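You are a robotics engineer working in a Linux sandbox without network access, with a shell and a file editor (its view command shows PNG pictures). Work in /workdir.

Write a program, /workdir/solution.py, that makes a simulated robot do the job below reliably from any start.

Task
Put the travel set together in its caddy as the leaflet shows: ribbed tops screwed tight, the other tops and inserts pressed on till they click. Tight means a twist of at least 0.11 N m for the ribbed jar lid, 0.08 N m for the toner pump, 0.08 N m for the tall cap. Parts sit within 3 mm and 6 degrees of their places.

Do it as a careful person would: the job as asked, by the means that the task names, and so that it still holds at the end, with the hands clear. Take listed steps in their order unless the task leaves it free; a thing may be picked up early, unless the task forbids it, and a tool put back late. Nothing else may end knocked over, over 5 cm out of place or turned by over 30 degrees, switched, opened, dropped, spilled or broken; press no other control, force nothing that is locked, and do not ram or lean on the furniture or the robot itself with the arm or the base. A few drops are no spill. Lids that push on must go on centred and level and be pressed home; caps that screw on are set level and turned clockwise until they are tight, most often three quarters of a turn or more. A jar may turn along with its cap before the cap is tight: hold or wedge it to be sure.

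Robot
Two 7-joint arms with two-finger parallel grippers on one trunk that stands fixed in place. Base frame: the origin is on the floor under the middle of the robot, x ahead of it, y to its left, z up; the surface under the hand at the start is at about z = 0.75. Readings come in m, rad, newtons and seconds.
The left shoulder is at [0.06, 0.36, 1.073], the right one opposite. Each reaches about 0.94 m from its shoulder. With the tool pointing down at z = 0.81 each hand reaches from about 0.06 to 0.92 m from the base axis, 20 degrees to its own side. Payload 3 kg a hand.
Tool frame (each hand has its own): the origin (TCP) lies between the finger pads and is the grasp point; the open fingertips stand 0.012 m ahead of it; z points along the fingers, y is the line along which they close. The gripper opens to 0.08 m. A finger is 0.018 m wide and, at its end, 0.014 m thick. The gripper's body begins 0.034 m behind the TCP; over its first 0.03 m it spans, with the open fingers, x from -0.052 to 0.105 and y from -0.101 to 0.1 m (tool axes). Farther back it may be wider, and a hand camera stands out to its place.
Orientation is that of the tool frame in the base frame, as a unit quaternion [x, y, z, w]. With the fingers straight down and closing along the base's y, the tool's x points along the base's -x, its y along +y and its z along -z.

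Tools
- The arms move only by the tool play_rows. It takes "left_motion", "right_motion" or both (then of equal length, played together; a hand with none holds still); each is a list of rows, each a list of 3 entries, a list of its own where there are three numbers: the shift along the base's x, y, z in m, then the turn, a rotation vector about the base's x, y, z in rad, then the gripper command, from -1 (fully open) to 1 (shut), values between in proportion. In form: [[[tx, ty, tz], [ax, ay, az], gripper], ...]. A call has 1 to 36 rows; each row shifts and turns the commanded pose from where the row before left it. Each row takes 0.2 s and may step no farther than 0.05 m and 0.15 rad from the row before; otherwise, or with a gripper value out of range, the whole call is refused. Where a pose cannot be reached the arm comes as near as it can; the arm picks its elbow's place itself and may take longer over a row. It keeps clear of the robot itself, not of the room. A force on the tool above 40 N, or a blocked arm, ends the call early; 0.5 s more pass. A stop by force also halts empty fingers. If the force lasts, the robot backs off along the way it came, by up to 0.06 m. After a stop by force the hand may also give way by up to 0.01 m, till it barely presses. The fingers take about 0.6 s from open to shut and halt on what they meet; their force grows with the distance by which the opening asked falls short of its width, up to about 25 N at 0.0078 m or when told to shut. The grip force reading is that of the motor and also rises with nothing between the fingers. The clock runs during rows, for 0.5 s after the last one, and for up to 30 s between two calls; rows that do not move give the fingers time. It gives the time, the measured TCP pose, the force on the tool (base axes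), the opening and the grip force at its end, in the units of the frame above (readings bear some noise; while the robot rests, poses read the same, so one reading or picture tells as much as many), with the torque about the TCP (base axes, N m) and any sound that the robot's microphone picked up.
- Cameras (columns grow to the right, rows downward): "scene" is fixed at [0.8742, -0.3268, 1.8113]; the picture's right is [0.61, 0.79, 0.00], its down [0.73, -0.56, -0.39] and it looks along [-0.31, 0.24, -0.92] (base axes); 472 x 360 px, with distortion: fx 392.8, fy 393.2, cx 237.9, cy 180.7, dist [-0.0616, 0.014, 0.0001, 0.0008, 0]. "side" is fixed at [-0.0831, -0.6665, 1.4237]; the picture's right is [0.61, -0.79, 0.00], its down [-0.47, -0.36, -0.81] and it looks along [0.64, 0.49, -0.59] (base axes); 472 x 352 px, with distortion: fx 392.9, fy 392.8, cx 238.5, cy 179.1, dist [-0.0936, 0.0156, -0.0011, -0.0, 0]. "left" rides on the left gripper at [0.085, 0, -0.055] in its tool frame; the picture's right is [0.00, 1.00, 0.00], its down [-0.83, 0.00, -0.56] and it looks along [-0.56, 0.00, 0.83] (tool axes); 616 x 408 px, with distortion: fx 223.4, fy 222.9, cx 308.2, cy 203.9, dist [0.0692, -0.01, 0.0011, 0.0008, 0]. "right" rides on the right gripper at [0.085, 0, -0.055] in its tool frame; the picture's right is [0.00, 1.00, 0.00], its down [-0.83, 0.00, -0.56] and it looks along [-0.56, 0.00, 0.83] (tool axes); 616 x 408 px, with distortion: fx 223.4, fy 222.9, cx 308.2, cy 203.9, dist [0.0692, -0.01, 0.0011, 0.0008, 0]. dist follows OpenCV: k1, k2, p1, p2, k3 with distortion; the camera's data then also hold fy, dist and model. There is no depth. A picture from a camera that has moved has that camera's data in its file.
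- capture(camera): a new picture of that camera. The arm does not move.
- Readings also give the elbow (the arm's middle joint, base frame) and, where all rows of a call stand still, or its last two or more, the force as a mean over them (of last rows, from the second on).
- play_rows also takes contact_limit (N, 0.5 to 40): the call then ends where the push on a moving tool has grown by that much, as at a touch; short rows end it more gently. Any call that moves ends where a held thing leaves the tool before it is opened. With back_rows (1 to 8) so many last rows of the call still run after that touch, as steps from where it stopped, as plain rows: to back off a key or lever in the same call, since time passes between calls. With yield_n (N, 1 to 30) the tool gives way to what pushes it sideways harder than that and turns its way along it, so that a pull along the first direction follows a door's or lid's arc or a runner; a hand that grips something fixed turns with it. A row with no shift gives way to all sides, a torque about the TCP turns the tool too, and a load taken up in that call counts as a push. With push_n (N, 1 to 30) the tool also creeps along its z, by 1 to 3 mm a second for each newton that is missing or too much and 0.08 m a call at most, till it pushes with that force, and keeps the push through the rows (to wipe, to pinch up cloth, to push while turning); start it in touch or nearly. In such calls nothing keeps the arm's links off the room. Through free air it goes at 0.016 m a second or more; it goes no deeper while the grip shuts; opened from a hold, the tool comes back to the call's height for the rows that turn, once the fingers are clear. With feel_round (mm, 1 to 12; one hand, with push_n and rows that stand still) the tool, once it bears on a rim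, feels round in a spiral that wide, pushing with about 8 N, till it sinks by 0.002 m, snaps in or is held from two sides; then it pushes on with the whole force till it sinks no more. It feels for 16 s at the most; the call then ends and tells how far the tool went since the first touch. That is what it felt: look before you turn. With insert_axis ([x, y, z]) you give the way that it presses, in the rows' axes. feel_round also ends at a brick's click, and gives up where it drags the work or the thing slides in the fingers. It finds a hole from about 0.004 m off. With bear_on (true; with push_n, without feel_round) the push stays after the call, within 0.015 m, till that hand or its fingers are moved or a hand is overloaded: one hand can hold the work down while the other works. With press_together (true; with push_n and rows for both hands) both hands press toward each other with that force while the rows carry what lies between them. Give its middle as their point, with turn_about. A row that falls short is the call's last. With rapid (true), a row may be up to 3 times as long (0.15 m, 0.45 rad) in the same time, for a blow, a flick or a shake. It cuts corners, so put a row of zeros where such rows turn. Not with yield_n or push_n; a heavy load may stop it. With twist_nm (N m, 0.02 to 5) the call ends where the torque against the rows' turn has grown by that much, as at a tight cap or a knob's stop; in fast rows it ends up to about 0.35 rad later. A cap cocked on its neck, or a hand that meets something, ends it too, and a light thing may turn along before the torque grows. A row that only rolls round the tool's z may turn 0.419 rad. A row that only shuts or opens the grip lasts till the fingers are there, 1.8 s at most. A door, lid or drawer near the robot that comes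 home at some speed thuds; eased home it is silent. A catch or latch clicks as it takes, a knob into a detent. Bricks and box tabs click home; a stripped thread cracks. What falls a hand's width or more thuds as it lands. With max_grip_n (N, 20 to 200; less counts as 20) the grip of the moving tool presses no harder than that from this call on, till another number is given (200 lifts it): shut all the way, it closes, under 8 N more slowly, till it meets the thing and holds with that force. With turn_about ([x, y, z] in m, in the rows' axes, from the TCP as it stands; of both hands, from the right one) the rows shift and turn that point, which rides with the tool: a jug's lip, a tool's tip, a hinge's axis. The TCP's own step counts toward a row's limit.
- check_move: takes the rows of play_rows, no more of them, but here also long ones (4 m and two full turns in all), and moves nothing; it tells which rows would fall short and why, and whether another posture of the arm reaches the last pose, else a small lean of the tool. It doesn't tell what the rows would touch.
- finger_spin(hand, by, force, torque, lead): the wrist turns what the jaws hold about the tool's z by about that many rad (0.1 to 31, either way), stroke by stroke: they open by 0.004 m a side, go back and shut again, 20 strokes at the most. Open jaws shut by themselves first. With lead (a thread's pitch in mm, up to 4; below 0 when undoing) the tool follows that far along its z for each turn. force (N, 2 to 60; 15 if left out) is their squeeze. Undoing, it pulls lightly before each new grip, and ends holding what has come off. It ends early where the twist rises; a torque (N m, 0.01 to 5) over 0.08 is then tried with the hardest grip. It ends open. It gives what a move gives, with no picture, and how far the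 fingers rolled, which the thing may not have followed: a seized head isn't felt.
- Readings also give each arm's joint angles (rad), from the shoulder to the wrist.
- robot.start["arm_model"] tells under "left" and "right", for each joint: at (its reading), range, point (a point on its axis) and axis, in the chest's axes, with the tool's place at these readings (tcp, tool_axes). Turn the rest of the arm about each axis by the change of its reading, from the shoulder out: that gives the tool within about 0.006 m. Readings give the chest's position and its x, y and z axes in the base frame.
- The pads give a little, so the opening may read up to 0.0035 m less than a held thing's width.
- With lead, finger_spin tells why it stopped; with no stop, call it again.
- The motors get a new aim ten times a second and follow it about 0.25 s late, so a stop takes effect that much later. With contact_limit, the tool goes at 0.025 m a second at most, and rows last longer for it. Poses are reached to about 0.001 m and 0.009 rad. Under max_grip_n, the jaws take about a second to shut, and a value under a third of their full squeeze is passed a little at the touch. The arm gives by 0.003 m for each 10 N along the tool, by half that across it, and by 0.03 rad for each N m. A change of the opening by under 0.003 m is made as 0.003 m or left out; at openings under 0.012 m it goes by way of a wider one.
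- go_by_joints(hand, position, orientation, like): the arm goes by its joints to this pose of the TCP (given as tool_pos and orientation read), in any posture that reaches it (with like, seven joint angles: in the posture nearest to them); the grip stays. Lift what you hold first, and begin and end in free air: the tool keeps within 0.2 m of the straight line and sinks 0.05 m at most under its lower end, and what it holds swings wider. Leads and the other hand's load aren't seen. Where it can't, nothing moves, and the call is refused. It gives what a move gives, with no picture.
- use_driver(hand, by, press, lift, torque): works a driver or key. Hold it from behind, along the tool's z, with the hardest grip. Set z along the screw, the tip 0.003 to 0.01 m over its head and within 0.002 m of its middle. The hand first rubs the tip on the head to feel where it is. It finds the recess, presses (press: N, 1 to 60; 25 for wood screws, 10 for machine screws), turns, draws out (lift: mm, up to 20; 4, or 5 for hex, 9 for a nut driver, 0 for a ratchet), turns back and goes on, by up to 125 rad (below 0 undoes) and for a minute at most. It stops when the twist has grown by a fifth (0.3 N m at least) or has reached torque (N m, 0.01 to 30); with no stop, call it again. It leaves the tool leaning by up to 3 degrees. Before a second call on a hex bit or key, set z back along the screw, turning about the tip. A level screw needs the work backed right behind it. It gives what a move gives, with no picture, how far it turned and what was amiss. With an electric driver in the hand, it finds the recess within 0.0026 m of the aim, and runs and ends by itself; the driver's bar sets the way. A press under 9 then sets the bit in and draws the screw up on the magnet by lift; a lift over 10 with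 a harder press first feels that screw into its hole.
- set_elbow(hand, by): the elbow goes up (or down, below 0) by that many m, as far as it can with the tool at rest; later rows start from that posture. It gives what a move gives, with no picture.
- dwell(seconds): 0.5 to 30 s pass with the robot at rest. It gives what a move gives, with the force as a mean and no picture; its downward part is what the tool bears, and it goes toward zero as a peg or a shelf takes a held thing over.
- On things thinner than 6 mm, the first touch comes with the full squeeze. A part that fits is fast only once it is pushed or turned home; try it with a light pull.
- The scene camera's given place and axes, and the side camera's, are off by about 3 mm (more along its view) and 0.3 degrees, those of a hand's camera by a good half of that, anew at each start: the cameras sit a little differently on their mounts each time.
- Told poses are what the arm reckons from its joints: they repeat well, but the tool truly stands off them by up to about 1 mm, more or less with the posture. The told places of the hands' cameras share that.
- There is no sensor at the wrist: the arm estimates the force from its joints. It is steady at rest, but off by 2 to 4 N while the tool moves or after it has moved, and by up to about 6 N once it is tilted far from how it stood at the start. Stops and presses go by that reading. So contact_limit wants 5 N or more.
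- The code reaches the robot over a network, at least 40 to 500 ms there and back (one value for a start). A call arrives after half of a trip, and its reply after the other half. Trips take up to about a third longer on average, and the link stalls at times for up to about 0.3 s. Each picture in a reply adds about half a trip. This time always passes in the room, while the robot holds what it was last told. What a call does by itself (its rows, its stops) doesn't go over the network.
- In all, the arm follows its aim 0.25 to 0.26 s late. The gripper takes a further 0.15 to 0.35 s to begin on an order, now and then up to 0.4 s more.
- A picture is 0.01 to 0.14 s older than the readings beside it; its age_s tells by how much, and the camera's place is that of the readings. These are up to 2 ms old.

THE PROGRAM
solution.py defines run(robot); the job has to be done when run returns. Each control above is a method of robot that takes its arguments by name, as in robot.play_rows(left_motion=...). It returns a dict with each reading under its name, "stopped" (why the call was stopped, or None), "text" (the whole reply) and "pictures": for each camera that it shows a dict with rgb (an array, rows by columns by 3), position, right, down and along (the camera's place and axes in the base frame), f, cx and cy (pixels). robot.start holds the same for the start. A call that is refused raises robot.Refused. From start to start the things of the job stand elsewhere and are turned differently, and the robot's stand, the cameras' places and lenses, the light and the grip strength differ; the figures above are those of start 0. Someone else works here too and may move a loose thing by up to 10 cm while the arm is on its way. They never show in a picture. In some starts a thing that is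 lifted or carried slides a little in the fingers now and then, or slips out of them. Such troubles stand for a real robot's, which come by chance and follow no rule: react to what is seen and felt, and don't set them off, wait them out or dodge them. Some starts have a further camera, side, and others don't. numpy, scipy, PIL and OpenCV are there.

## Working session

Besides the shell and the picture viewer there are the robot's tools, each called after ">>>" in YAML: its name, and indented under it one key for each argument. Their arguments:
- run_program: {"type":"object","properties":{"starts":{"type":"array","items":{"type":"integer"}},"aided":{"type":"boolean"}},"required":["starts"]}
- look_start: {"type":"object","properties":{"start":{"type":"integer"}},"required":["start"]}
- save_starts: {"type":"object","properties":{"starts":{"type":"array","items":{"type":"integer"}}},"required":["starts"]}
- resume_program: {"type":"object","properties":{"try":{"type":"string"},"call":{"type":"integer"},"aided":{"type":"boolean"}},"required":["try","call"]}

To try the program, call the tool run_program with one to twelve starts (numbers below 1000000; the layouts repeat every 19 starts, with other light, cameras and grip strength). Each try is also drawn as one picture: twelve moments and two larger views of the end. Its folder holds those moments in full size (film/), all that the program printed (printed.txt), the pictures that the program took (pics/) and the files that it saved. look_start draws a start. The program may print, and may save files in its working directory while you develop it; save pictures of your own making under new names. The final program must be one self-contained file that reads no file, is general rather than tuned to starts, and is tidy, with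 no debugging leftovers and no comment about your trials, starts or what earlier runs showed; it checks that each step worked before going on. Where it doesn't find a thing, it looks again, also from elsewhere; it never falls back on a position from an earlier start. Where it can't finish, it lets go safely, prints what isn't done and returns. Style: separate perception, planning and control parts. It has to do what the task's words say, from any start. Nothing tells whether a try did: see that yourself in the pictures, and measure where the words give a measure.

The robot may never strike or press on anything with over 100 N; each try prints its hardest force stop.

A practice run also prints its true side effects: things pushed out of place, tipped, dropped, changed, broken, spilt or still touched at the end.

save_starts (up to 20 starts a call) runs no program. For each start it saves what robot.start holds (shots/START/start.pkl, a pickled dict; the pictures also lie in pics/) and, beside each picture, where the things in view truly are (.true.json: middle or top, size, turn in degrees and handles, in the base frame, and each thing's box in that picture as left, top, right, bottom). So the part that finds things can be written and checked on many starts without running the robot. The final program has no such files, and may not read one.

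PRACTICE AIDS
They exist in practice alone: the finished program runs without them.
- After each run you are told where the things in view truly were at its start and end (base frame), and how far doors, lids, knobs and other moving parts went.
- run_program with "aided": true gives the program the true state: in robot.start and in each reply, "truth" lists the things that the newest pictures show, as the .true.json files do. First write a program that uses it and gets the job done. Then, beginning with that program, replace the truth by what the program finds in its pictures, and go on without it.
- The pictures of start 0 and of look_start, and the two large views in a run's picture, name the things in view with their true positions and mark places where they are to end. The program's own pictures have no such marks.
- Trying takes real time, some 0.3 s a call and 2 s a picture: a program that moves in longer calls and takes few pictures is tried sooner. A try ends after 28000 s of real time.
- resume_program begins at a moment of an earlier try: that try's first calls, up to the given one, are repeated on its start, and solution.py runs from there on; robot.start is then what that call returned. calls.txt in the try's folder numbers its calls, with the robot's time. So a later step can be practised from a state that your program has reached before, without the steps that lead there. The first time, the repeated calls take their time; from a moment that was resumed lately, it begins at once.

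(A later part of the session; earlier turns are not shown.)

View /workdir/runs/038_start73/film.png

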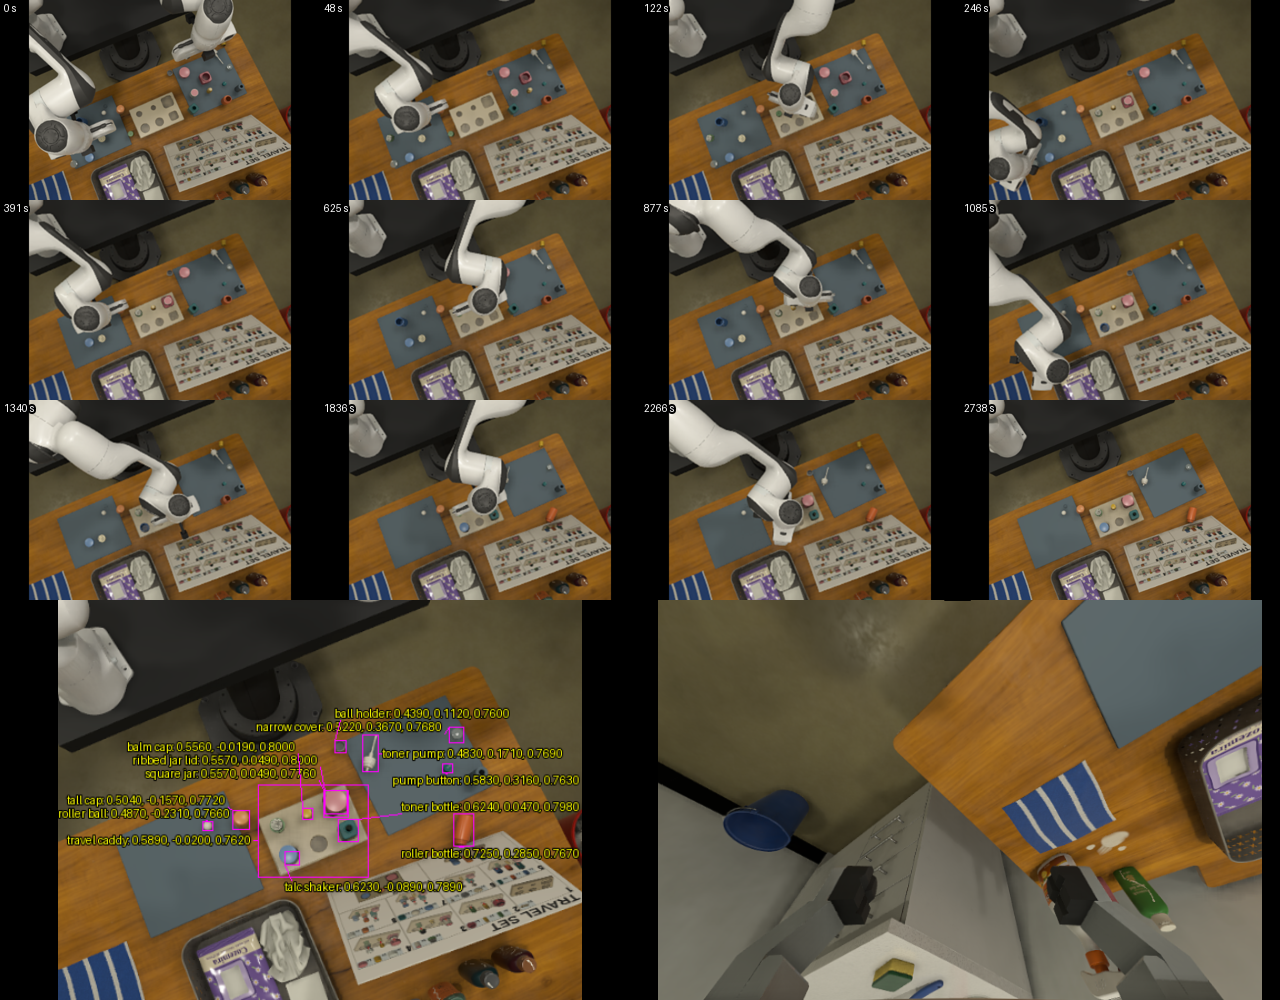

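```bash
cd /workdir && ls && wc -l src/*.py && python logv.py 38_73 120 175 c | cut -c1-200
```

```text
b2.tmpl
base.py
calib1.py
data.py
dd.sh
det_all.sh
dev.py
drawscene.py
e1.py
e10.py
e11.py
e2.py
e3.py
e4.py
e5.py
e6.py
e7.py
e8.py
e9.py
ed.py
good.py
lib.py
lib_truth.py
logv.py
mk.sh
mock_all.sh
pic.py
pics
plan_all.sh
runs
scr.py
shape_fit.py
shots
solution.py
src
start0
summ.py
t.py
t2.py
t_bare.py
t_cad.py
t_cling.py
t_col0.py
t_col1.py
t_colfit.py
t_colplot.py
t_conf.py
t_det.py
t_diag.py
t_feel.py
t_flip.py
t_grip.py
t_gs.py
t_map.py
t_mnt.py
t_mnt2.py
t_mock.py
t_mock2.py
t_neck.py
t_over.py
t_pad.py
t_plan.py
t_ring.py
t_shape.py
t_show.py
t_slide.py
t_slips.py
t_stk.py
t_sw.py
t_sw2.py
t_val.py
t_yaw.py
tmp
trace.py
up.py
xp.py
z_dev.py
z_seed.py
   131 src/a_geometry.py
   187 src/b1_shapes.py
    72 src/b2_parts.py
    13 src/b3_gripper.py
    27 src/b4_colours.py
    88 src/b5_job.py
   103 src/c1_camera.py
   132 src/c2_fit.py
   180 src/c3_search.py
   177 src/c4_find.py
   150 src/c5_scene.py
   175 src/c6_observer.py
   121 src/d1_kinematics.py
   526 src/d2_planner.py
   185 src/e1_arm.py
   557 src/e2_assembler.py
  2824 total
0 t0 survey [] True (51s)
      120 t246 play r n4 d=[-48.  -36.1 -10.3] -> [ 640.4 -431.9  816.7] yaw 41 lean 2.8 F=[0 0 0] Mz 0.06 w50.2 g0  
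      121 capture
121 t246 confirm wide cover True: p=[ 642. -433.  764.] tilt 3 -> p=[ 642. -432.  764.] tilt 0
      122 t250 play r n4 d=[  1.8  -1.  -45.5] conta=8-> [ 642.8 -432.8  770.7] yaw 41 lean 0.3 F=[0 1 0] Mz 0.12 w50.2 g0  
      123 t252 play r n2 d=[0. 0. 0.] -> [ 642.8 -432.8  770.7] yaw 41 lean 0.3 F=[0 1 0] Mz 0.12 w31.4 g28  
      124 t253 play r n2 d=[ 0.  0. 20.] -> [ 642.4 -433.   790.4] yaw 41 lean 0.3 F=[ 1  0 -2] Mz 0.10 w31.4 g28  
124 t253 insert ['right', 'seat']  ERR Slip('the wide cover slipped out of the fingers') (2s)
124 t253 find_socket ['right', 'seat']  ERR Slip('the wide cover slipped out of the fingers') (2s)
      125 t255 play r n15 d=[-100.9  402.7   92. ] -> [ 641.2 -427.9  883.1] yaw 41 lean 0.3 F=[ 0  0 -1] Mz -0.03 w0.0 g21 stopped in row 5 (right hand): the held  
125 t255 print Setback: the wide cover slipped out of the fingers.
125 t255 search ['wide cover']  (7s)
      126 t256 play r n4 d=[-33.2 -32.3  38. ] -> [ 607.5 -460.9  920.9] yaw 40 lean 9.8 F=[ 2  1 -2] Mz 0.06 w0.0 g22  
      127 capture
      128 t259 play r n8 d=[ 91.4  77.9 -21.2] -> [ 699.1 -382.5  900.9] yaw 80 lean 30.1 F=[-1  1  0] Mz 0.01 w0.0 g22  
      129 capture
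      130 t262 play r n8 d=[-91.2  82.3  20.9] -> [ 607.4 -300.5  920.7] yaw 40 lean 10.2 F=[ 1  0 -2] Mz -0.13 w0.0 g22  
      131 capture
131 t262 find_parts wide cover p=[ 643. -434.  763.] tilt 0
131 t262 next_move wide cover -> wide cover right lean 0 w32 seat cpu 1
131 t262 pick []  ERR Surprise('the talc cap has been moved') (6s)
      132 t266 play r n10 d=[ 41.3 -73.9 -95.4] -> [ 649.  -374.   825.9] yaw 84 lean 0.2 F=[ 1  0 -1] Mz 0.07 w0.0 g22  
      133 capture
      134 t268 play r n4 d=[ -6.1 -59.7 -10.1] -> [ 643.5 -433.8  815.4] yaw 84 lean 0.2 F=[0 0 0] Mz 0.09 w49.7 g0  
      135 capture
135 t268 check_neighbours {'talc cap'}
135 t268 confirm wide cover True: p=[ 643. -434.  763.] tilt 0 -> p=[ 643. -434.  764.] tilt 0
135 t268 print Setback: the talc cap has been moved.
135 t268 search ['talc cap']  (8s)
      136 t271 play r n8 d=[-52.8  58.4 105.5] -> [ 590.7 -375.8  920.4] yaw 60 lean 9.8 F=[ 2 -1 -1] Mz 0.09 w49.7 g0  
      137 capture
      138 t274 play r n8 d=[ 92.2  76.  -11.6] -> [ 682.8 -299.3  909.5] yaw 100 lean 19.9 F=[ 0  2 -1] Mz 0.01 w49.7 g0  
      139 capture
      140 t276 play r n6 d=[-144.3   45.6  -16.1] -> [ 538.6 -254.1  893.4] yaw 120 lean 40.0 F=[0 2 1] Mz 0.09 w49.7 g0  
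      141 capture
141 t276 find_parts talc cap p=[ 584. -337.  766.] tilt 0
141 t276 next_move wide cover -> wide cover right lean 0 w32 seat cpu 0
      142 t282 play r n19 d=[ 164.  -182.5  -67.2] -> [ 702.1 -436.5  826.5] yaw -3 lean 0.2 F=[-1  0  0] Mz 0.10 w49.7 g0  
      143 capture
      144 t284 play r n4 d=[-59.6   2.9 -10.1] -> [ 642.  -433.1  815.8] yaw -3 lean 0.2 F=[-1  1  0] Mz 0.07 w49.7 g0  
      145 capture
145 t284 confirm wide cover True: p=[ 643. -434.  764.] tilt 0 -> p=[ 643. -434.  764.] tilt 1
      146 t287 play r n4 d=[  0.2  -0.3 -44.9] conta=8-> [ 641.8 -433.5  771. ] yaw -3 lean 0.6 F=[ 0  0 -1] Mz 0.02 w49.7 g0  
      147 t290 play r n2 d=[0. 0. 0.] -> [ 641.8 -433.5  771.1] yaw -3 lean 0.6 F=[ 1  0 -1] Mz 0.01 w31.4 g28  
      148 t291 play r n2 d=[ 0.  0. 20.] -> [ 642.2 -433.5  791. ] yaw -3 lean 0.6 F=[-1  0 -2] Mz 0.15 w31.4 g28  
148 t291 insert ['right', 'seat']  ERR Slip('the wide cover slipped out of the fingers') (4s)
148 t291 find_socket ['right', 'seat']  ERR Slip('the wide cover slipped out of the fingers') (4s)
      149 t294 play r n15 d=[-55.3 397.9  92.1] -> [593.2 -77.  883.4] yaw 53 lean 0.5 F=[ 0 -1  0] Mz 0.01 w0.0 g21 stopped in row 14 (right hand): the held 
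149 t294 print Setback: the wide cover slipped out of the fingers.
149 t294 search ['wide cover']  (8s)
      150 t296 play r n5 d=[-33.2 -32.3  37.7] -> [ 559.7 -108.8  921.1] yaw 40 lean 9.8 F=[0 1 0] Mz 0.01 w0.0 g20  
      151 capture
      152 t299 play r n10 d=[ 75.3  77.6 -21.2] -> [635.  -31.5 900. ] yaw 100 lean 30.0 F=[-1  0  1] Mz 0.08 w0.0 g21  
      153 capture
      154 t302 play r n6 d=[-146.8   60.3   -6.7] -> [488.4  28.6 893. ] yaw 120 lean 40.0 F=[-1  2  0] Mz 0.04 w0.0 g20  
      155 capture
155 t302 find_parts wide cover p=[ 586. -144.  766.] tilt 90
155 t302 next_move wide cover -> wide cover left lean 15 w25 floor cpu 2
155 t302 pick []  ERR Setback('the fingers did not get hold of the wide cover') (26s)
      156 t311 play r n28 d=[ -68.3 -648.7  206.8] -> [ 418.7 -620.4 1099.9] yaw -40 lean 0.2 F=[1 2 1] Mz 0.13 w0.0 g20  
      157 t318 play l n28 d=[  98.2 -784.5 -275.4] -> [ 517.9 -164.5  825. ] yaw -84 lean 14.7 F=[-1 -1 -1] Mz -0.22 w24.5 g0  
      158 capture
      159 t320 play l n4 d=[ 69.6   7.6 -10.1] -> [ 586.8 -157.   814.9] yaw -84 lean 14.7 F=[ 0  0 -1] Mz 0.10 w43.4 g0  
      160 capture
160 t320 confirm wide cover True: p=[ 586. -144.  766.] tilt 90 -> p=[ 585. -144.  766.] tilt 90
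      161 t324 play l n4 d=[ -1.7  11.6 -43.2] conta=8-> [ 585.6 -144.9  771.9] yaw -82 lean 15.1 F=[0 0 0] Mz 0.07 w43.4 g0  
      162 t325 play l n2 d=[0. 0. 0.] -> [ 585.5 -145.   771.9] yaw -83 lean 15.1 F=[0 0 0] Mz 0.04 w8.3 g27  
      163 t327 play l n2 d=[0. 0. 0.] -> [ 585.5 -145.   771.9] yaw -83 lean 15.1 F=[0 0 0] Mz 0.02 w43.3 g0  
      164 t328 play l n2 d=[  1.6 -11.7  43.3] -> [ 586.5 -156.6  814.6] yaw -82 lean 15.1 F=[ 0  2 -2] Mz -0.13 w43.3 g0  
164 t328 print Setback: the fingers did not get hold of the wide cover.
164 t328 next_move wide cover -> wide cover right lean 15 w25 floor cpu 2
164 t328 pick []  ERR Surprise('the wide cover has been moved') (15s)
      165 t332 play l n4 d=[ -1.1   1.1 125.1] -> [ 586.2 -155.1  939.9] yaw -83 lean 15.0 F=[ 1  0 -2] Mz 0.00 w43.3 g0  
      166 t335 go_b l n0 d= -> [ 419.8  619.9 1099.8] yaw 40 lean 0.1 F=[ 1  1 -1] Mz -0.03 w43.3 g0  
      167 t336 play l n1 d=[0.2 0.1 0.2] -> [ 420.1  619.8 1099.9] yaw 40 lean 0.3 F=[ 0  0 -1] Mz -0.11 w43.3 g0  
      168 t340 go_b r n0 d= -> [ 517.6 -166.   940.2] yaw 98 lean 15.1 F=[ 1 -1 -2] Mz 0.11 w0.0 g20  
      169 t341 play r n5 d=[   0.1    0.3 -117.7] -> [ 517.9 -165.8  822.9] yaw 98 lean 15.2 F=[0 0 0] Mz 0.04 w0.0 g20  
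      170 capture
      171 t343 play r n4 d=[ 69.3   9.4 -10.1] -> [ 587.  -156.   812.3] yaw 98 lean 14.8 F=[0 0 0] Mz 0.08 w43.0 g0  
      172 capture
172 t343 confirm wide cover False: p=[ 585. -144.  766.] tilt 90 -> none
172 t343 print Setback: the wide cover has been moved.
172 t343 survey [] True (50s)
      173 t349 play r n22 d=[-172.9 -163.8  288.6] -> [ 413.7 -320.4 1100.8] yaw -0 lean 9.9 F=[ 0  1 -1] Mz 0.14 w79.9 g0  
      174 capture
      175 t353 play r n10 d=[   6.  -299.9   -1. ] -> [ 419.8 -619.6 1100.3] yaw -40 lean 0.4 F=[1 1 0] Mz 0.20 w79.9 g0  
```

```bash
cd /workdir && cat src/d2_planner.py
```

```text
ROOMY = 15 * MM
FINGER_PLAY = 9 * MM
WIDE_PLAY = 32 * MM  # opening that far strips off a part that clings to a pad
SAG = 14 * MM
HOVER = 27 * MM  # a part that has slid down as far as it can is still clear
STEEPEST = 56 * DEG
SHOVE_GAP = 6 * MM
HOPELESS = 40  # the cost of a place where a part cannot be grasped
PARKED = {hand: pose(pointing_down(side * 40 * DEG), [0.42, side * 0.62, 1.1]) for hand, side in zip(HANDS, (1, -1))}


def hull(opening, sweep=0.0, load=None, grip=None):
    """Boxes round a hand with their safety margins, drawn back by the sweep, and round a load that may yet sag."""
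    margins = np.array([1.2, 1.2, 2, 2, 2, 2, 3, 3, 3, 5, 5, 3, 3]) * MM
    boxes = gripper_boxes(opening) + margins[:, None, None] * np.array([-1, 1])[:, None]
    boxes[:, 0, 2] -= sweep
    if load:
        cloud = SHAPES[load].sparse_cloud
        slices = np.array_split(apply(grip.pose, cloud[np.argsort(cloud[:, 2])]), 4)
        boxes = np.vstack([boxes, [(points.min(0), points.max(0) + SAG * UP) for points in slices]])
    return boxes


def box_corners(boxes):
    return np.array([corner for box in boxes for corner in itertools.product(*box.T)])


def distance_to_boxes(points, tools, boxes):
    """For each tool pose, how far the points stay from the boxes that ride on it, up to ROOMY."""
    least = np.full(len(tools), ROOMY)
    middles, halves = boxes.mean(1).astype(np.float32), (np.diff(boxes, axis=1)[:, 0] / 2).astype(np.float32)
    for chunk in (slice(first, first + 24) for first in range(0, len(tools), 24)):
        R, t = tools[chunk, :3, :3], tools[chunk, :3, 3]
        centres, extents = middles @ R.transpose(0, 2, 1) + t[:, None], (halves + ROOMY) @ np.abs(R).transpose(0, 2, 1)
        for middle, half, low, high in zip(middles, halves, (centres - extents).min(0), (centres + extents).max(0)):
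            near = points[((points > low) & (points < high)).all(1)]
            if len(near):
                local = R.transpose(0, 2, 1).astype(np.float32) @ (near.T - t[..., None]).astype(np.float32)
                least[chunk] = np.minimum(least[chunk], (np.abs(local - middle[:, None]) - half[:, None]).max(1).min(1))
    return least


def crowding(room):
    """The cost of having only so much room."""
    return np.where(room < 0, np.inf, 3 * (1 - room / ROOMY) ** 2)


def lean_of(tools):
    return np.arccos(np.clip(-tools[..., 2, 2], -1, 1))


def resting(shape, spot, yaw, slant):
    """The pose of a shape that is slanted, then turned about the vertical, and touches the ground over the spot."""
    R = turn(yaw * UP) @ turn([0, slant, 0])
    return pose(R, spot + resting_heights(shape, R[None]) * UP - R @ shape.heart)


def standoff(name):
    """How far from its grasp a hand is clear of the part."""
    return max(45 * MM, SHAPES[name].height - STEPS[name].hold + 32 * MM)


@dataclass(eq=False)
class Grip:
    """A way to hold a part: its pose in the tool frame, its width between the fingers, and a cost."""

    pose: np.ndarray
    width: float
    cost: float = 0.0

    def displaced(self, error):
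        """The grip that comes about if the part is off by a small motion; the jaws undo some of that."""
        return Grip(pose(turn(rotvec_of(error[:3, :3]) * [0, 1, 0]), error[:3, 3] * [1, 0, 1]) @ self.pose, self.width)

    def narrowed(self, shape, down, width):
        """The grip after the part has slid down until only that width of it is left between the pads."""
        for slide in np.arange(0, 0.03, MM):
            x, y, z = np.abs(apply(self.pose, shape.cloud) + slide * down - PAD_MIDDLE * UP).T
            if 2 * y[(x < 7 * MM) & (z < 9 * MM)].max(initial=0) < width + 3 * MM:
                break
        return Grip(shifted(self.pose, slide * down), width)


def grip_across(lean, height, aside, width, cost):
    """A grip across the part's axis: the pads' middle is at that height, and so far off the axis toward the hand."""
    tool = pose(pointing_down(0, lean), [np.sign(lean) * aside, 0, height])
    return Grip(inverse(backed_off(tool, PAD_MIDDLE)), width, cost + (aside / (7 * MM)) ** 2)


@cache
def standing_grips(name, straight):
    """The ways to hold a standing part: straight along its axis, or also at a slant."""
    step = STEPS[name]
    tall = SHAPES[name].width(step.hold - MM, 2.5 * MM) > step.width - MM
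    return [grip_across(lean * DEG, step.hold - PAD_MIDDLE + higher * MM, 0, step.width, 0.2 * higher)
            for lean in ([0] if straight else [0, -15, 15, -28, 30, 45]) for higher in (0, 2.5, 5)[:2 + (tall and lean != 0)]]


@cache
def lying_grips(name):
    """The ways to hold a lying part: across it wherever its wall is even, and from end to end if it is short."""
    shape, best = SHAPES[name], STEPS[name].hold - PAD_MIDDLE
    asides, found = np.array([0, 2.5, 5, 7]) * MM, []
    for height in (best + 4 * MM, best, *np.arange(best - 6 * MM, 4 * MM, -12 * MM)):
        width = shape.width(height, 12 * MM)
        if shape.width(height, 6 * MM) > width - MM:
            cost = np.sqrt(abs(height - best) / (20 * MM)) + (abs(width - STEPS[name].width) > 2 * MM)
            found += [grip_across(way * lean * DEG, height, aside, width, cost) for way in (-1, 1) for aside in asides
                      for lean in (0, 15, 25, 35, 40, 45, 50, 55, 60, 75, 90, 105, 120, 135)]
    if shape.height < 0.07 and name != "lip balm":
        for flip, aside in itertools.product((1, -1), asides):
            tool = pose(turn([0, np.pi / 2, 0]) @ pointing_down(flip * np.pi / 2), [aside, 0, shape.height / 2])
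            found.append(Grip(inverse(backed_off(tool, PAD_MIDDLE)), shape.height, 2.5 + (aside / (7 * MM)) ** 2))
    return found


@cache
def inverted_grips(name):
    """The ways to hold a part that stands on its head, at a slant from which it can be laid down."""
    shape = SHAPES[name]
    widths = {height: shape.width(height, 12 * MM) for height in np.arange(-2, 16, 4) * MM}
    return [grip_across(lean * DEG, height, aside * MM, width, abs(height - 8 * MM) / (10 * MM)) for height, width in widths.items()
            if shape.width(height, 8 * MM) > width - MM for lean in (-150, -135, -130, 130, 135, 150) for aside in (0, 3, 6)]


@dataclass
class Goals:
    """Poses in which a part may be left, with their costs, and the things that the hand may come close to there."""

    kind: str  # "seat", "floor", or for hanging the pump "stand" or "neck"
    poses: np.ndarray
    costs: np.ndarray
    near: tuple = ()


@dataclass
class Transfer:
    """A plan to pick a part up: with which hand, how the part's frame lies in it, and where it is to go."""

    name: str
    hand: str
    tool: np.ndarray
    grip: Grip
    goals: Goals


@dataclass
class Shove:
    """A plan to push a part along with the shut fingers, from a tool pose beside it."""

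    name: str
    hand: str
    tool: np.ndarray
    shift: np.ndarray


@dataclass
class Route:
    """Straight moves, then perhaps a swing by the joints into a posture, and straight moves on from there."""

    first: list
    posture: np.ndarray = None
    then: list = ()


class Planner:
    """Chooses grasps, places, viewpoints and routes that keep an arm clear of the scene and of the parked arm."""

    def __init__(self, scene, kinematics):
        self.scene, self.kinematics = scene, kinematics
        self.parked = {hand: arm.body(arm.relaxed(PARKED[hand])[0]) for hand, arm in kinematics.items()}
        self.failures = []

    def room(self, tools, boxes, ignore=()):
        """How far a hand stays from the things of the scene at each pose; below 0 if it touches them or the table."""
        corners = box_corners(boxes) @ tools[:, :3, :3].transpose(0, 2, 1) + tools[:, None, :3, 3]
        above = (corners[..., 2] - floor_under(corners, self.scene.mats, 4 * MM)).min(1)
        room = np.where(above < 0, above, ROOMY)
        room[above >= 0] = distance_to_boxes(self.scene.obstacles(ignore), tools[above >= 0], boxes)
        return room

    def arm_room(self, hand, postures):
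        """How far the arm stays from the parked arm, the table and the larger things in each posture."""
        balls, radii = self.kinematics[hand].balls(postures), Kinematics.BALLS
        other, other_radii = self.parked[HANDS[hand == "left"]]
        gaps = [(np.linalg.norm(balls[:, :, None] - other, axis=3) - other_radii).min(2) - radii - 0.01,
                balls[:, :5, 2] - radii[:5] - TABLE - 0.03]
        gaps += [shape.distance(apply(inverse(T), balls[:, :5])) - radii[:5] for shape, T in self.scene.things() if shape.reach > 0.04]
        return np.hstack(gaps).min(1)

    def passable(self, hand, postures):
        """Whether the arm stays clear on its way, or at least comes no nearer to anything than it is at first."""
        room = self.arm_room(hand, postures)
        return room.min() > min(room[0], 0) - 3 * MM

    def distrust(self, name, hand):
        """The cost of using a hand again whose plans for a part have failed."""
        return 1.5 * sum(plan.name == name and plan.hand == hand for plan in self.failures)

    def lifted(self, hand, T, height):
        """The pose raised to that height; at the limits of the arm's reach it also moves away from them."""
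        wrist = (backed_off(T, 0.21)[:3, 3] - self.kinematics[hand].points[0]) * [1, 1, 0]
        rise, reach = max(height - T[2, 3], 0), np.linalg.norm(wrist)
        return shifted(T, rise * UP + np.clip(np.clip(reach, 0.35, 0.78) - reach, -rise, rise) * wrist / reach)

    def strain(self, hand, tools, bound_for=None):
        """The cost of reaching each pose and of rising from it, and the postures for it."""
        arm = self.kinematics[hand]
        postures, slack = arm.relaxed(tools, bound_for)
        hovers, room = [backed_off(T, 0.055) for T in tools], self.arm_room(hand, postures)
        for away in (hovers, [raised(T, 0.02) for T in tools], [self.lifted(hand, T, 0.93) for T in hovers]):
            moved, reached = arm.solve(away, postures, False, 10)
            slack, room = np.minimum(slack, np.where(reached, arm.slack(moved), -1)), np.minimum(room, self.arm_room(hand, moved))
        costs = 8 * np.maximum(0.6 - slack, 0) ** 2 + crowding(np.minimum(room, ROOMY))
        return np.where(slack > 0.15, costs, np.inf), postures

    def grasps(self, name, straight):
        """The tool poses that grasp a part where it is, with their grips and costs."""
        shape, T = SHAPES[name], self.scene.poses[name]
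        standing = tilt_of(T) < 30 * DEG
        frames = spun(T, 4) if shape.square else spun(T @ pose(turn(heading(T[2, :3]) * UP)), 36 if standing else 48)
        if name == "roller ball" and straight:
            slants = [turned_about(T, slant * DEG * level(way * DEG), apply(T, shape.heart))
                      for slant in (15, 30) for way in range(0, 360, 45)]
            frames = np.vstack([frames, *(spun(slanted, 24) for slanted in slants)])
        kinds = standing_grips(name, straight) if standing else inverted_grips(name) if tilt_of(T) > 150 * DEG else lying_grips(name)
        tools = np.vstack([frames @ inverse(grip.pose) for grip in kinds])
        kinds = np.repeat(kinds, len(frames))
        keep = (lean_of(tools) < STEEPEST) & (np.abs(tools[:, 2, 1]) < np.sin(24 * DEG))
        tools, kinds = tools[keep], kinds[keep]
        costs = np.array([grip.cost for grip in kinds]) + lean_of(tools) ** 2 + (not straight) * 3 * np.abs(tools[:, 2, 1])
        for gaps in (np.abs(tools - plan.tool) for plan in self.failures):
            costs += 3 * (gaps.max((1, 2)) < 0.6) * (gaps[:, :3, 3].max(1) < 12 * MM)
        widths = np.round([grip.width for grip in kinds], 3)
        for width in set(widths):
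            boxes, alike = hull(min(width + FINGER_PLAY, 0.08), standoff(name)), np.flatnonzero(widths == width)
            costs[alike] += crowding(self.room(tools[alike], boxes, (name,)))
            alike = alike[np.isfinite(costs[alike])]
            costs[alike[distance_to_boxes(apply(T, shape.sparse_cloud), tools[alike], boxes) < -MM]] = np.inf
        keep = np.isfinite(costs)
        return tools[keep], kinds[keep], costs[keep]

    def socket(self, name, kind):
        """The part's place in the caddy, or where the pump hangs until it is taken anew."""
        poses = spun(self.scene.socket(name, kind), 4 if SHAPES[name].square else 24)
        return Goals(kind, poses, np.zeros(len(poses)), ("pump stand",) if kind == "stand" else ("caddy", *self.scene.stack(name)))

    def seating_hands(self, name):
        """The hands that reach a part's seat and have room there."""
        tools = np.vstack([self.releases(name, grip, self.socket(name, "seat"))[0] for grip in standing_grips(name, True)])
        return [hand for hand in HANDS if len(tools) and np.isfinite(self.strain(hand, tools)[0]).any()]

    def onward_cost(self, name, T, hands):
        """The cost for one of the hands of taking a part from above if it stood at that pose."""
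        return self.grasp_costs(name, spun(T, 12) @ inverse(standing_grips(name, True)[0].pose), hands).min()

    def upright_rests(self, name, shun):
        """Places to stand a part up; it may be let go at a slant from which it settles upright."""
        shape = SHAPES[name]
        foot = shape.solids[0].profile
        tipping = min(np.arctan2(foot[foot[:, 1] == 0, 0].max() + shape.solids[0].core.min(), shape.heart[2]), 35 * DEG)
        poses, costs, hands = [], [], self.seating_hands(name) or HANDS
        for cost, spot in self.scene.free_spots(name, shun):
            cost += min(self.onward_cost(name, pose(None, spot), hands), 20)
            for yaw, share in itertools.product(range(0, 360, 30), (0, -0.2, 0.2, -0.4, 0.4)):
                poses.append(resting(shape, spot, yaw * DEG, share * tipping))
                costs.append(cost + 3 * abs(share))
        return Goals("floor", np.reshape(poses, (-1, 4, 4)), np.array(costs))

    def lying_rests(self, name, shun):
        """Places to lay a part down from which it can be stood up. It may be let go with its foot still a little up."""
        shape, spots = SHAPES[name], self.scene.free_spots(name, shun)
        flat, slanted = (np.reshape([resting(shape, spot, yaw * DEG, -tilt * DEG) for _, spot in spots for yaw in range(0, 360, 20)], (-1, 4, 4))
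                         for tilt in (90, 104))
        grasp = pose(pointing_down(np.pi, -45 * DEG), [8 * MM, 0, STEPS[name].hold])
        costs = np.repeat([cost for cost, _ in spots], 18) + self.grasp_costs(name, flat @ grasp, HANDS)
        poses, costs = np.vstack([flat, slanted]), np.r_[costs, costs + 6]
        return Goals("floor", np.vstack([poses, poses @ pose(turn(np.pi * UP))]), np.tile(costs, 2))

    def rests_as_held(self, name, R):
        """Places to leave a part whose axes can only be turned about the vertical."""
        shape, spots = SHAPES[name], self.scene.free_spots(name, ())
        lift, turned = resting_heights(shape, R[None]) * UP, [turn(yaw * DEG * UP) @ R for yaw in range(0, 360, 45)]
< truncated lines 284-291 >
...n hands] + [np.full(len(tools), np.inf)], axis=0)

    def releases(self, name, grip, goals):
        """The tool poses that leave a part so gripped at one of the goals, and their costs."""
        tools = goals.poses @ inverse(grip.pose)
        keep = (lean_of(tools) < STEEPEST) & np.isfinite(goals.costs)
        keep &= goals.kind == "floor" or abs(grip.width - STEPS[name].width) < 2 * MM
        tools, boxes = tools[keep], hull(grip.width + FINGER_PLAY, standoff(name))
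        costs = goals.costs[keep] + lean_of(tools) ** 2 + crowding(self.room(tools, boxes, (name, *goals.near)))
        best = np.argsort(costs)[:min(40, np.isfinite(costs).sum())]
        return tools[best], costs[best]

    def transfer(self, name, goals):
        """The best plan that brings a part from where it is to one of the goals, or None."""
        tools, kinds, costs = self.grasps(name, goals.kind == "seat")
        plans = []
        for grip in dict.fromkeys(kinds[np.argsort(costs)]):
            picks = np.flatnonzero(kinds == grip)
            if plans and costs[picks].min() > min(cost for cost, _ in plans) - 0.5:
                break
            drops, drop_costs = self.releases(name, grip, goals)
            for hand in HANDS if len(drops) else ():
                (pick_strain, before), (drop_strain, after) = self.strain(hand, tools[picks]), self.strain(hand, drops)
                total = (costs[picks] + pick_strain)[:, None] + drop_costs + drop_strain + self.distrust(name, hand)
                total += 0.3 * np.abs(before[:, None] - after).max(2) + 0.1 * np.abs(before - Kinematics.REST).sum(1)[:, None]
                best = picks[total.min(1).argmin()]
                if np.isfinite(total.min()):
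                    plans.append((total.min(), Transfer(name, hand, tools[best], grip, goals)))
        return min(plans, key=lambda plan: plan[0])[1] if plans else None

    def release(self, hand, posture, name, grip, goals):
        """The best tool pose for leaving a held part at one of the goals, or None."""
        tools, costs = self.releases(name, grip, goals)
        if not len(tools):
            return None
        strain, postures = self.strain(hand, tools)
        costs = costs + strain + 0.5 * np.abs(postures - posture).max(1)
        return tools[costs.argmin()] if np.isfinite(costs.min()) else None

    def rests(self, name, shun=()):
        """The places for putting a part aside, away from the points to shun: upright ones first, then lying ones."""
        if name != "toner pump":
            yield self.upright_rests(name, shun)
        elif name not in self.scene.poses or tilt_of(self.scene.poses[name]) > 30 * DEG:
            if np.isfinite(self.onward_cost(name, self.scene.socket(name, "stand"), self.seating_hands(name) or HANDS)):
                yield self.socket(name, "stand")
            if "toner bottle" in self.scene.placed:
                yield self.socket(name, "neck")
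        yield self.lying_rests(name, shun)

    def relocation(self, name, shun=()):
        """A plan that puts a part aside, or None."""
        return next(filter(None, (self.transfer(name, goals) for goals in self.rests(name, shun))), None)

    def own_move(self, name):
        """If the part's seat is free, a plan that takes it there or else to a better place to start from."""
        if not self.seating_hands(name):
            return None
        plan = self.transfer(name, self.socket(name, "seat")) if tilt_of(self.scene.poses[name]) < 26 * DEG else None
        return plan or self.relocation(name)

    def supposing(self, changes):
        """A planner for the scene with some things elsewhere, or gone where their pose is None."""
        other = copy.copy(self)
        other.scene = copy.copy(self.scene)
        other.scene.poses = {name: T for name, T in {**self.scene.poses, **changes}.items() if T is not None}
        return other

    def best_grasp_cost(self, name):
        tools, _, costs = (np.concatenate(both) for both in zip(self.grasps(name, True), self.grasps(name, False)))
        best = np.argsort(costs)[:150]
        return min((costs[best] + self.strain(hand, tools[best])[0]).min() for hand in HANDS) if len(best) else np.inf

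    def free_run(self, name, way):
        """How far a part can slide in a direction until it meets a thing, a mat's edge or the table's."""
        shape, T, slabs = SHAPES[name], self.scene.poses[name], self.scene.slabs
        points, cloud = apply(inverse(T), self.scene.obstacles((name,))), apply(T, shape.sparse_cloud)
        gap = min(shape.distance(points).min(), 5 * MM) - 2 * MM
        floor = max(floor_under(cloud, slabs).max(), cloud[:, 2].min() + 2 * MM)
        for run in np.arange(0, 0.15, 5 * MM):
            inland = cv2.pointPolygonTest(self.scene.table.astype(np.float32), (apply(T, shape.heart) + run * way)[:2].tolist(), True)
            if (shape.distance(points - run * way @ T[:3, :3]).min() < gap or inland < shape.reach + 0.02
                    or floor_under(cloud + run * way, slabs).max() > floor):
                break
        return run - 5 * MM

    def pushers(self, name, way):
        """Tool poses that have the shut fingertips low down just behind a part, with a flat side toward it."""
        shape, T, across = SHAPES[name], self.scene.poses[name], np.cross(UP, way)
        cloud, heart, tips = apply(T, shape.cloud), apply(T, shape.heart), box_corners(gripper_boxes(0)[:2])
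        behind = ((heart - cloud) @ way)[np.abs((cloud - heart) @ across) < 12 * MM].max()
        tools = []
        for yaw, lean, roll in itertools.product(range(0, 360, 90), (0, -20, 20, -40, 40), (0, -20, 20)):
            R = turn((heading(way) + yaw * DEG) * UP) @ turn([roll * DEG, 0, 0]) @ pointing_down(0, lean * DEG)
            corners = tips @ R.T
            place = heart - (behind + SHOVE_GAP + (corners @ way).max()) * way - (corners.mean(0) @ across) * across
            floor = max(floor_under(place, self.scene.slabs[:-1], 25 * MM), cloud[:, 2].min())
            lows = np.arange(floor + 3 * MM, max(heart[2], floor + 4 * MM), 6 * MM)
            tools += [pose(R, [*place[:2], low - corners[:, 2].min()]) for low in lows]
        tools = np.array(tools)
        return tools[distance_to_boxes(cloud, tools, hull(0, standoff(name))) > 0]

    def shoves(self, name, way):
        """The plans for pushing a part ever farther in a direction, with their costs.

        A push may fall short, so it is judged by the worse of its last two stages."""
        shape, T, tools = SHAPES[name], self.scene.poses[name], self.pushers(name, way)
        costs = lean_of(tools) ** 2 + 100 * (tools[:, 2, 3] - TABLE) + crowding(self.room(tools, hull(0, standoff(name)), (name,)))
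        before = HOPELESS
        for length in np.arange(0.015, self.free_run(name, way) - SHOVE_GAP, 0.015):
            ends, there = tools.copy(), shifted(T, length * way)
            ends[:, :3, 3] += (length + SHOVE_GAP) * way
            fine = np.isfinite(costs) & (self.room(ends, hull(0), (name,)) > 0)
            tools, ends, costs = tools[fine], ends[fine], costs[fine]
            if not fine.any():
                return
            clearance = shape.distance(apply(inverse(there), self.scene.obstacles((name,)))).min()
            after = min(self.supposing({name: there}).best_grasp_cost(name), HOPELESS)
            outcome, before = (after + max(before, after)) / 2 - 300 * min(clearance, 0.03) + 15 * length, after
            for hand in HANDS:
                total = outcome + costs + self.strain(hand, tools)[0] + self.strain(hand, ends)[0] + self.distrust(name, hand)
                if np.isfinite(total.min()):
                    yield total.min(), Shove(name, hand, tools[total.argmin()], (length + SHOVE_GAP) * way)

    def shove(self, name):
        """The best plan that pushes a part to where it can be grasped, or at least has more room, or None."""
        T = self.scene.poses[name]
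        standing = tilt_of(T) < 30 * DEG
        angles = heading(T[:3, 0 if standing else 2]) + np.arange(0, 360, 30 if standing and not SHAPES[name].square else 90) * DEG
        plans = [plan for angle in angles for plan in self.shoves(name, level(angle))] if self.seating_hands(name) else []
        return min(plans, key=lambda plan: plan[0])[1] if plans else None

    def next_move(self, name):
        """The next plan on the way to seating a part. Parts that block it, or that it would shut in, are moved first."""
        seat, place = self.scene.seat(name), self.scene.poses[name][:3, 3]
        seated = self.supposing({name: seat})
        for other in self.scene.loose_near([seat[:3, 3]], name):
            plan = np.isinf(seated.best_grasp_cost(other)) and self.relocation(other, [seat[:3, 3]])
            if plan:
                return plan
        blockers = self.scene.loose_near([place, seat[:3, 3]], name)
        for means, count in itertools.product((Planner.own_move, Planner.shove), range(len(blockers) + 1)):
            plan = means(self.supposing(dict.fromkeys(blockers[:count])), name)
            if plan and count:
                plan = next(filter(None, (self.relocation(other, [place, seat[:3, 3]]) for other in reversed(blockers[:count]))), None)
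            if plan:
                return plan
        return None

    def opening(self, name, tool, width, most=2 * FINGER_PLAY):
        """A finger opening for going round a part: up to so much more than its width, as far as there is room."""
        for opening in np.minimum(width + np.arange(most, FINGER_PLAY + MM, -FINGER_PLAY / 2), 0.08):
            if self.room(tool[None], hull(opening, standoff(name)), (name,))[0] > 2 * MM:
                return opening
        return min(width + FINGER_PLAY, 0.08)

    def still_fits(self, name, tool, opening):
        """Whether a grasp that has been adjusted keeps the hand off the other things."""
        return self.room(tool[None], hull(opening, standoff(name)), (name,))[0] > -MM

    def lift(self, name, T):
        """How far a part at that pose has to rise to be clear of the things round it."""
        points, shape = apply(inverse(T), self.scene.obstacles((name,))), SHAPES[name]
        points = points[np.linalg.norm(points - shape.middle, axis=1) < shape.reach + 0.1]
        rises = np.arange(0.02, 0.1, 0.01)
        return next((rise for rise in rises if shape.distance(points - rise * T[2, :3]).min(initial=1) > 6 * MM), 0.1)

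    def viewpoint(self, hand, posture, eye, target):
        """A tool pose that has the camera at about that place, with the target well in view, or None."""
        axes = np.array([pointing_down(yaw * DEG, lean * DEG) for yaw in range(0, 360, 20) for lean in range(0, 41, 10)])
        sight = unit(target - eye) @ (axes @ CAMERA_MOUNT[:3, :3])
        costs = 2 * (sight[:, 0] / 0.55) ** 4 + 2 * ((sight[:, 1] + 0.12) / 0.25) ** 4
        for height in (0, 0.04, 0.08):
            tools = np.array([pose(R, eye + height * UP - R @ CAMERA_MOUNT[:3, 3]) for R in axes[costs < 4]])
            if len(tools):
                strain, postures = self.strain(hand, tools)
                total = costs[costs < 4] + strain + np.abs(postures - posture).max(1)
                total[self.room(tools, hull(0.08)) < ROOMY] = np.inf
                if np.isfinite(total.min()):
                    return tools[total.argmin()]
        return None

    def second_view(self, hand, tool, target, boxes, bound_for=None):
        """A tool pose near the given one from which the camera sees the target from another side, or None."""
        toward = (target - apply(tool, CAMERA_MOUNT[:3, 3])) * [1, 1, 0]
        nearer = toward * max(0.0, 1 - 0.025 / max(np.linalg.norm(toward), MM))
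        best = [nearer] * bool(np.linalg.norm(nearer) > 0.045 and lean_of(tool) < 25 * DEG)
        wide, narrow = ([size * level(heading(tool[:3, 1]) + way * DEG) for way in ways]
                        for size, ways in ((0.07, (0, 180)), (0.045, (0, 180, 45, 135, 225, 315))))
        tools = np.array([shifted(tool, shift + height * UP) for shifts in (best + wide, narrow)
                          for height in (0.01, 0.04, 0.07) for shift in shifts])
        fine = np.isfinite(self.strain(hand, tools, bound_for)[0]) & (self.room(tools, boxes) > 8 * MM)
        return tools[fine.argmax()] if fine.any() else None

    def turning_range(self, hand, posture, tool, name):
        """How far a hand round a seated part can turn about the vertical, clockwise and the other way."""
        arm, boxes = self.kinematics[hand], hull(STEPS[name].width + FINGER_PLAY)
        ranges, sense = [], np.sign(arm.forward(posture)[1][0, 6, 2])
        for way in (-1, 1):
            angles = np.arange(0, max(way * sense * (limit[6] - posture[6]) for limit in (arm.low, arm.high)) - 0.3, 5 * DEG)
            tools = np.reshape([turned_about(tool, way * angle * UP, tool[:3, 3]) for angle in angles], (-1, 4, 4))
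            blocked = np.flatnonzero(self.room(tools, boxes, (name, "caddy", *self.scene.stack(name))) < MM)
            ranges.append(max(0, (blocked[0] if len(blocked) else len(angles)) - 1) * 5 * DEG)
        return ranges

    def route(self, hand, posture, start, goal, boxes, bound_for=None):
        """A way to the goal that rises no higher than it must and ends in a good posture, or None."""
        arm = self.kinematics[hand]
        (wanted,), (slack,) = arm.relaxed(goal, bound_for)
        direct = None
        for height in np.arange(max(start[2, 3], goal[2, 3]), 1.2, 0.015):
            corners = [start, self.lifted(hand, start, height), self.lifted(hand, goal, height), goal]
            if self.room(waypoints(corners[1:3], 0.015, 0.12), boxes).min() > 0.8 * ROOMY:
                postures = arm.follow(posture, corners)
                if postures is not None and self.passable(hand, postures):
                    direct = Route(corners[1:])
                    if np.abs(postures[-1] - wanted).max() < 0.6 and arm.slack(postures[-1]) > min(0.3, slack - 0.1):
                        return direct
                break
        return (slack > 0 and self.swing_route(hand, posture, start, wanted, goal, boxes)) or direct

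    def swing_route(self, hand, posture, start, wanted, goal, boxes):
        """A route that goes by the joints, high above the things, or None."""
        arm = self.kinematics[hand]
        for height in np.arange(0.94, 1.15, 0.05):
            leaving, landing = self.lifted(hand, start, height), self.lifted(hand, goal, height)
            up, down = arm.follow(posture, [start, leaving]), arm.follow(wanted, [goal, landing])
            if up is None or down is None:
                continue
            postures = np.linspace(up[-1], down[-1], 30)
            tools = np.array([raised(T, -0.02) for T in arm.tools(postures)])
            if self.room(tools, boxes).min() >= ROOMY and self.passable(hand, np.vstack([up, postures, down])):
                return Route([leaving], down[-1], [landing, goal])
        return None
```

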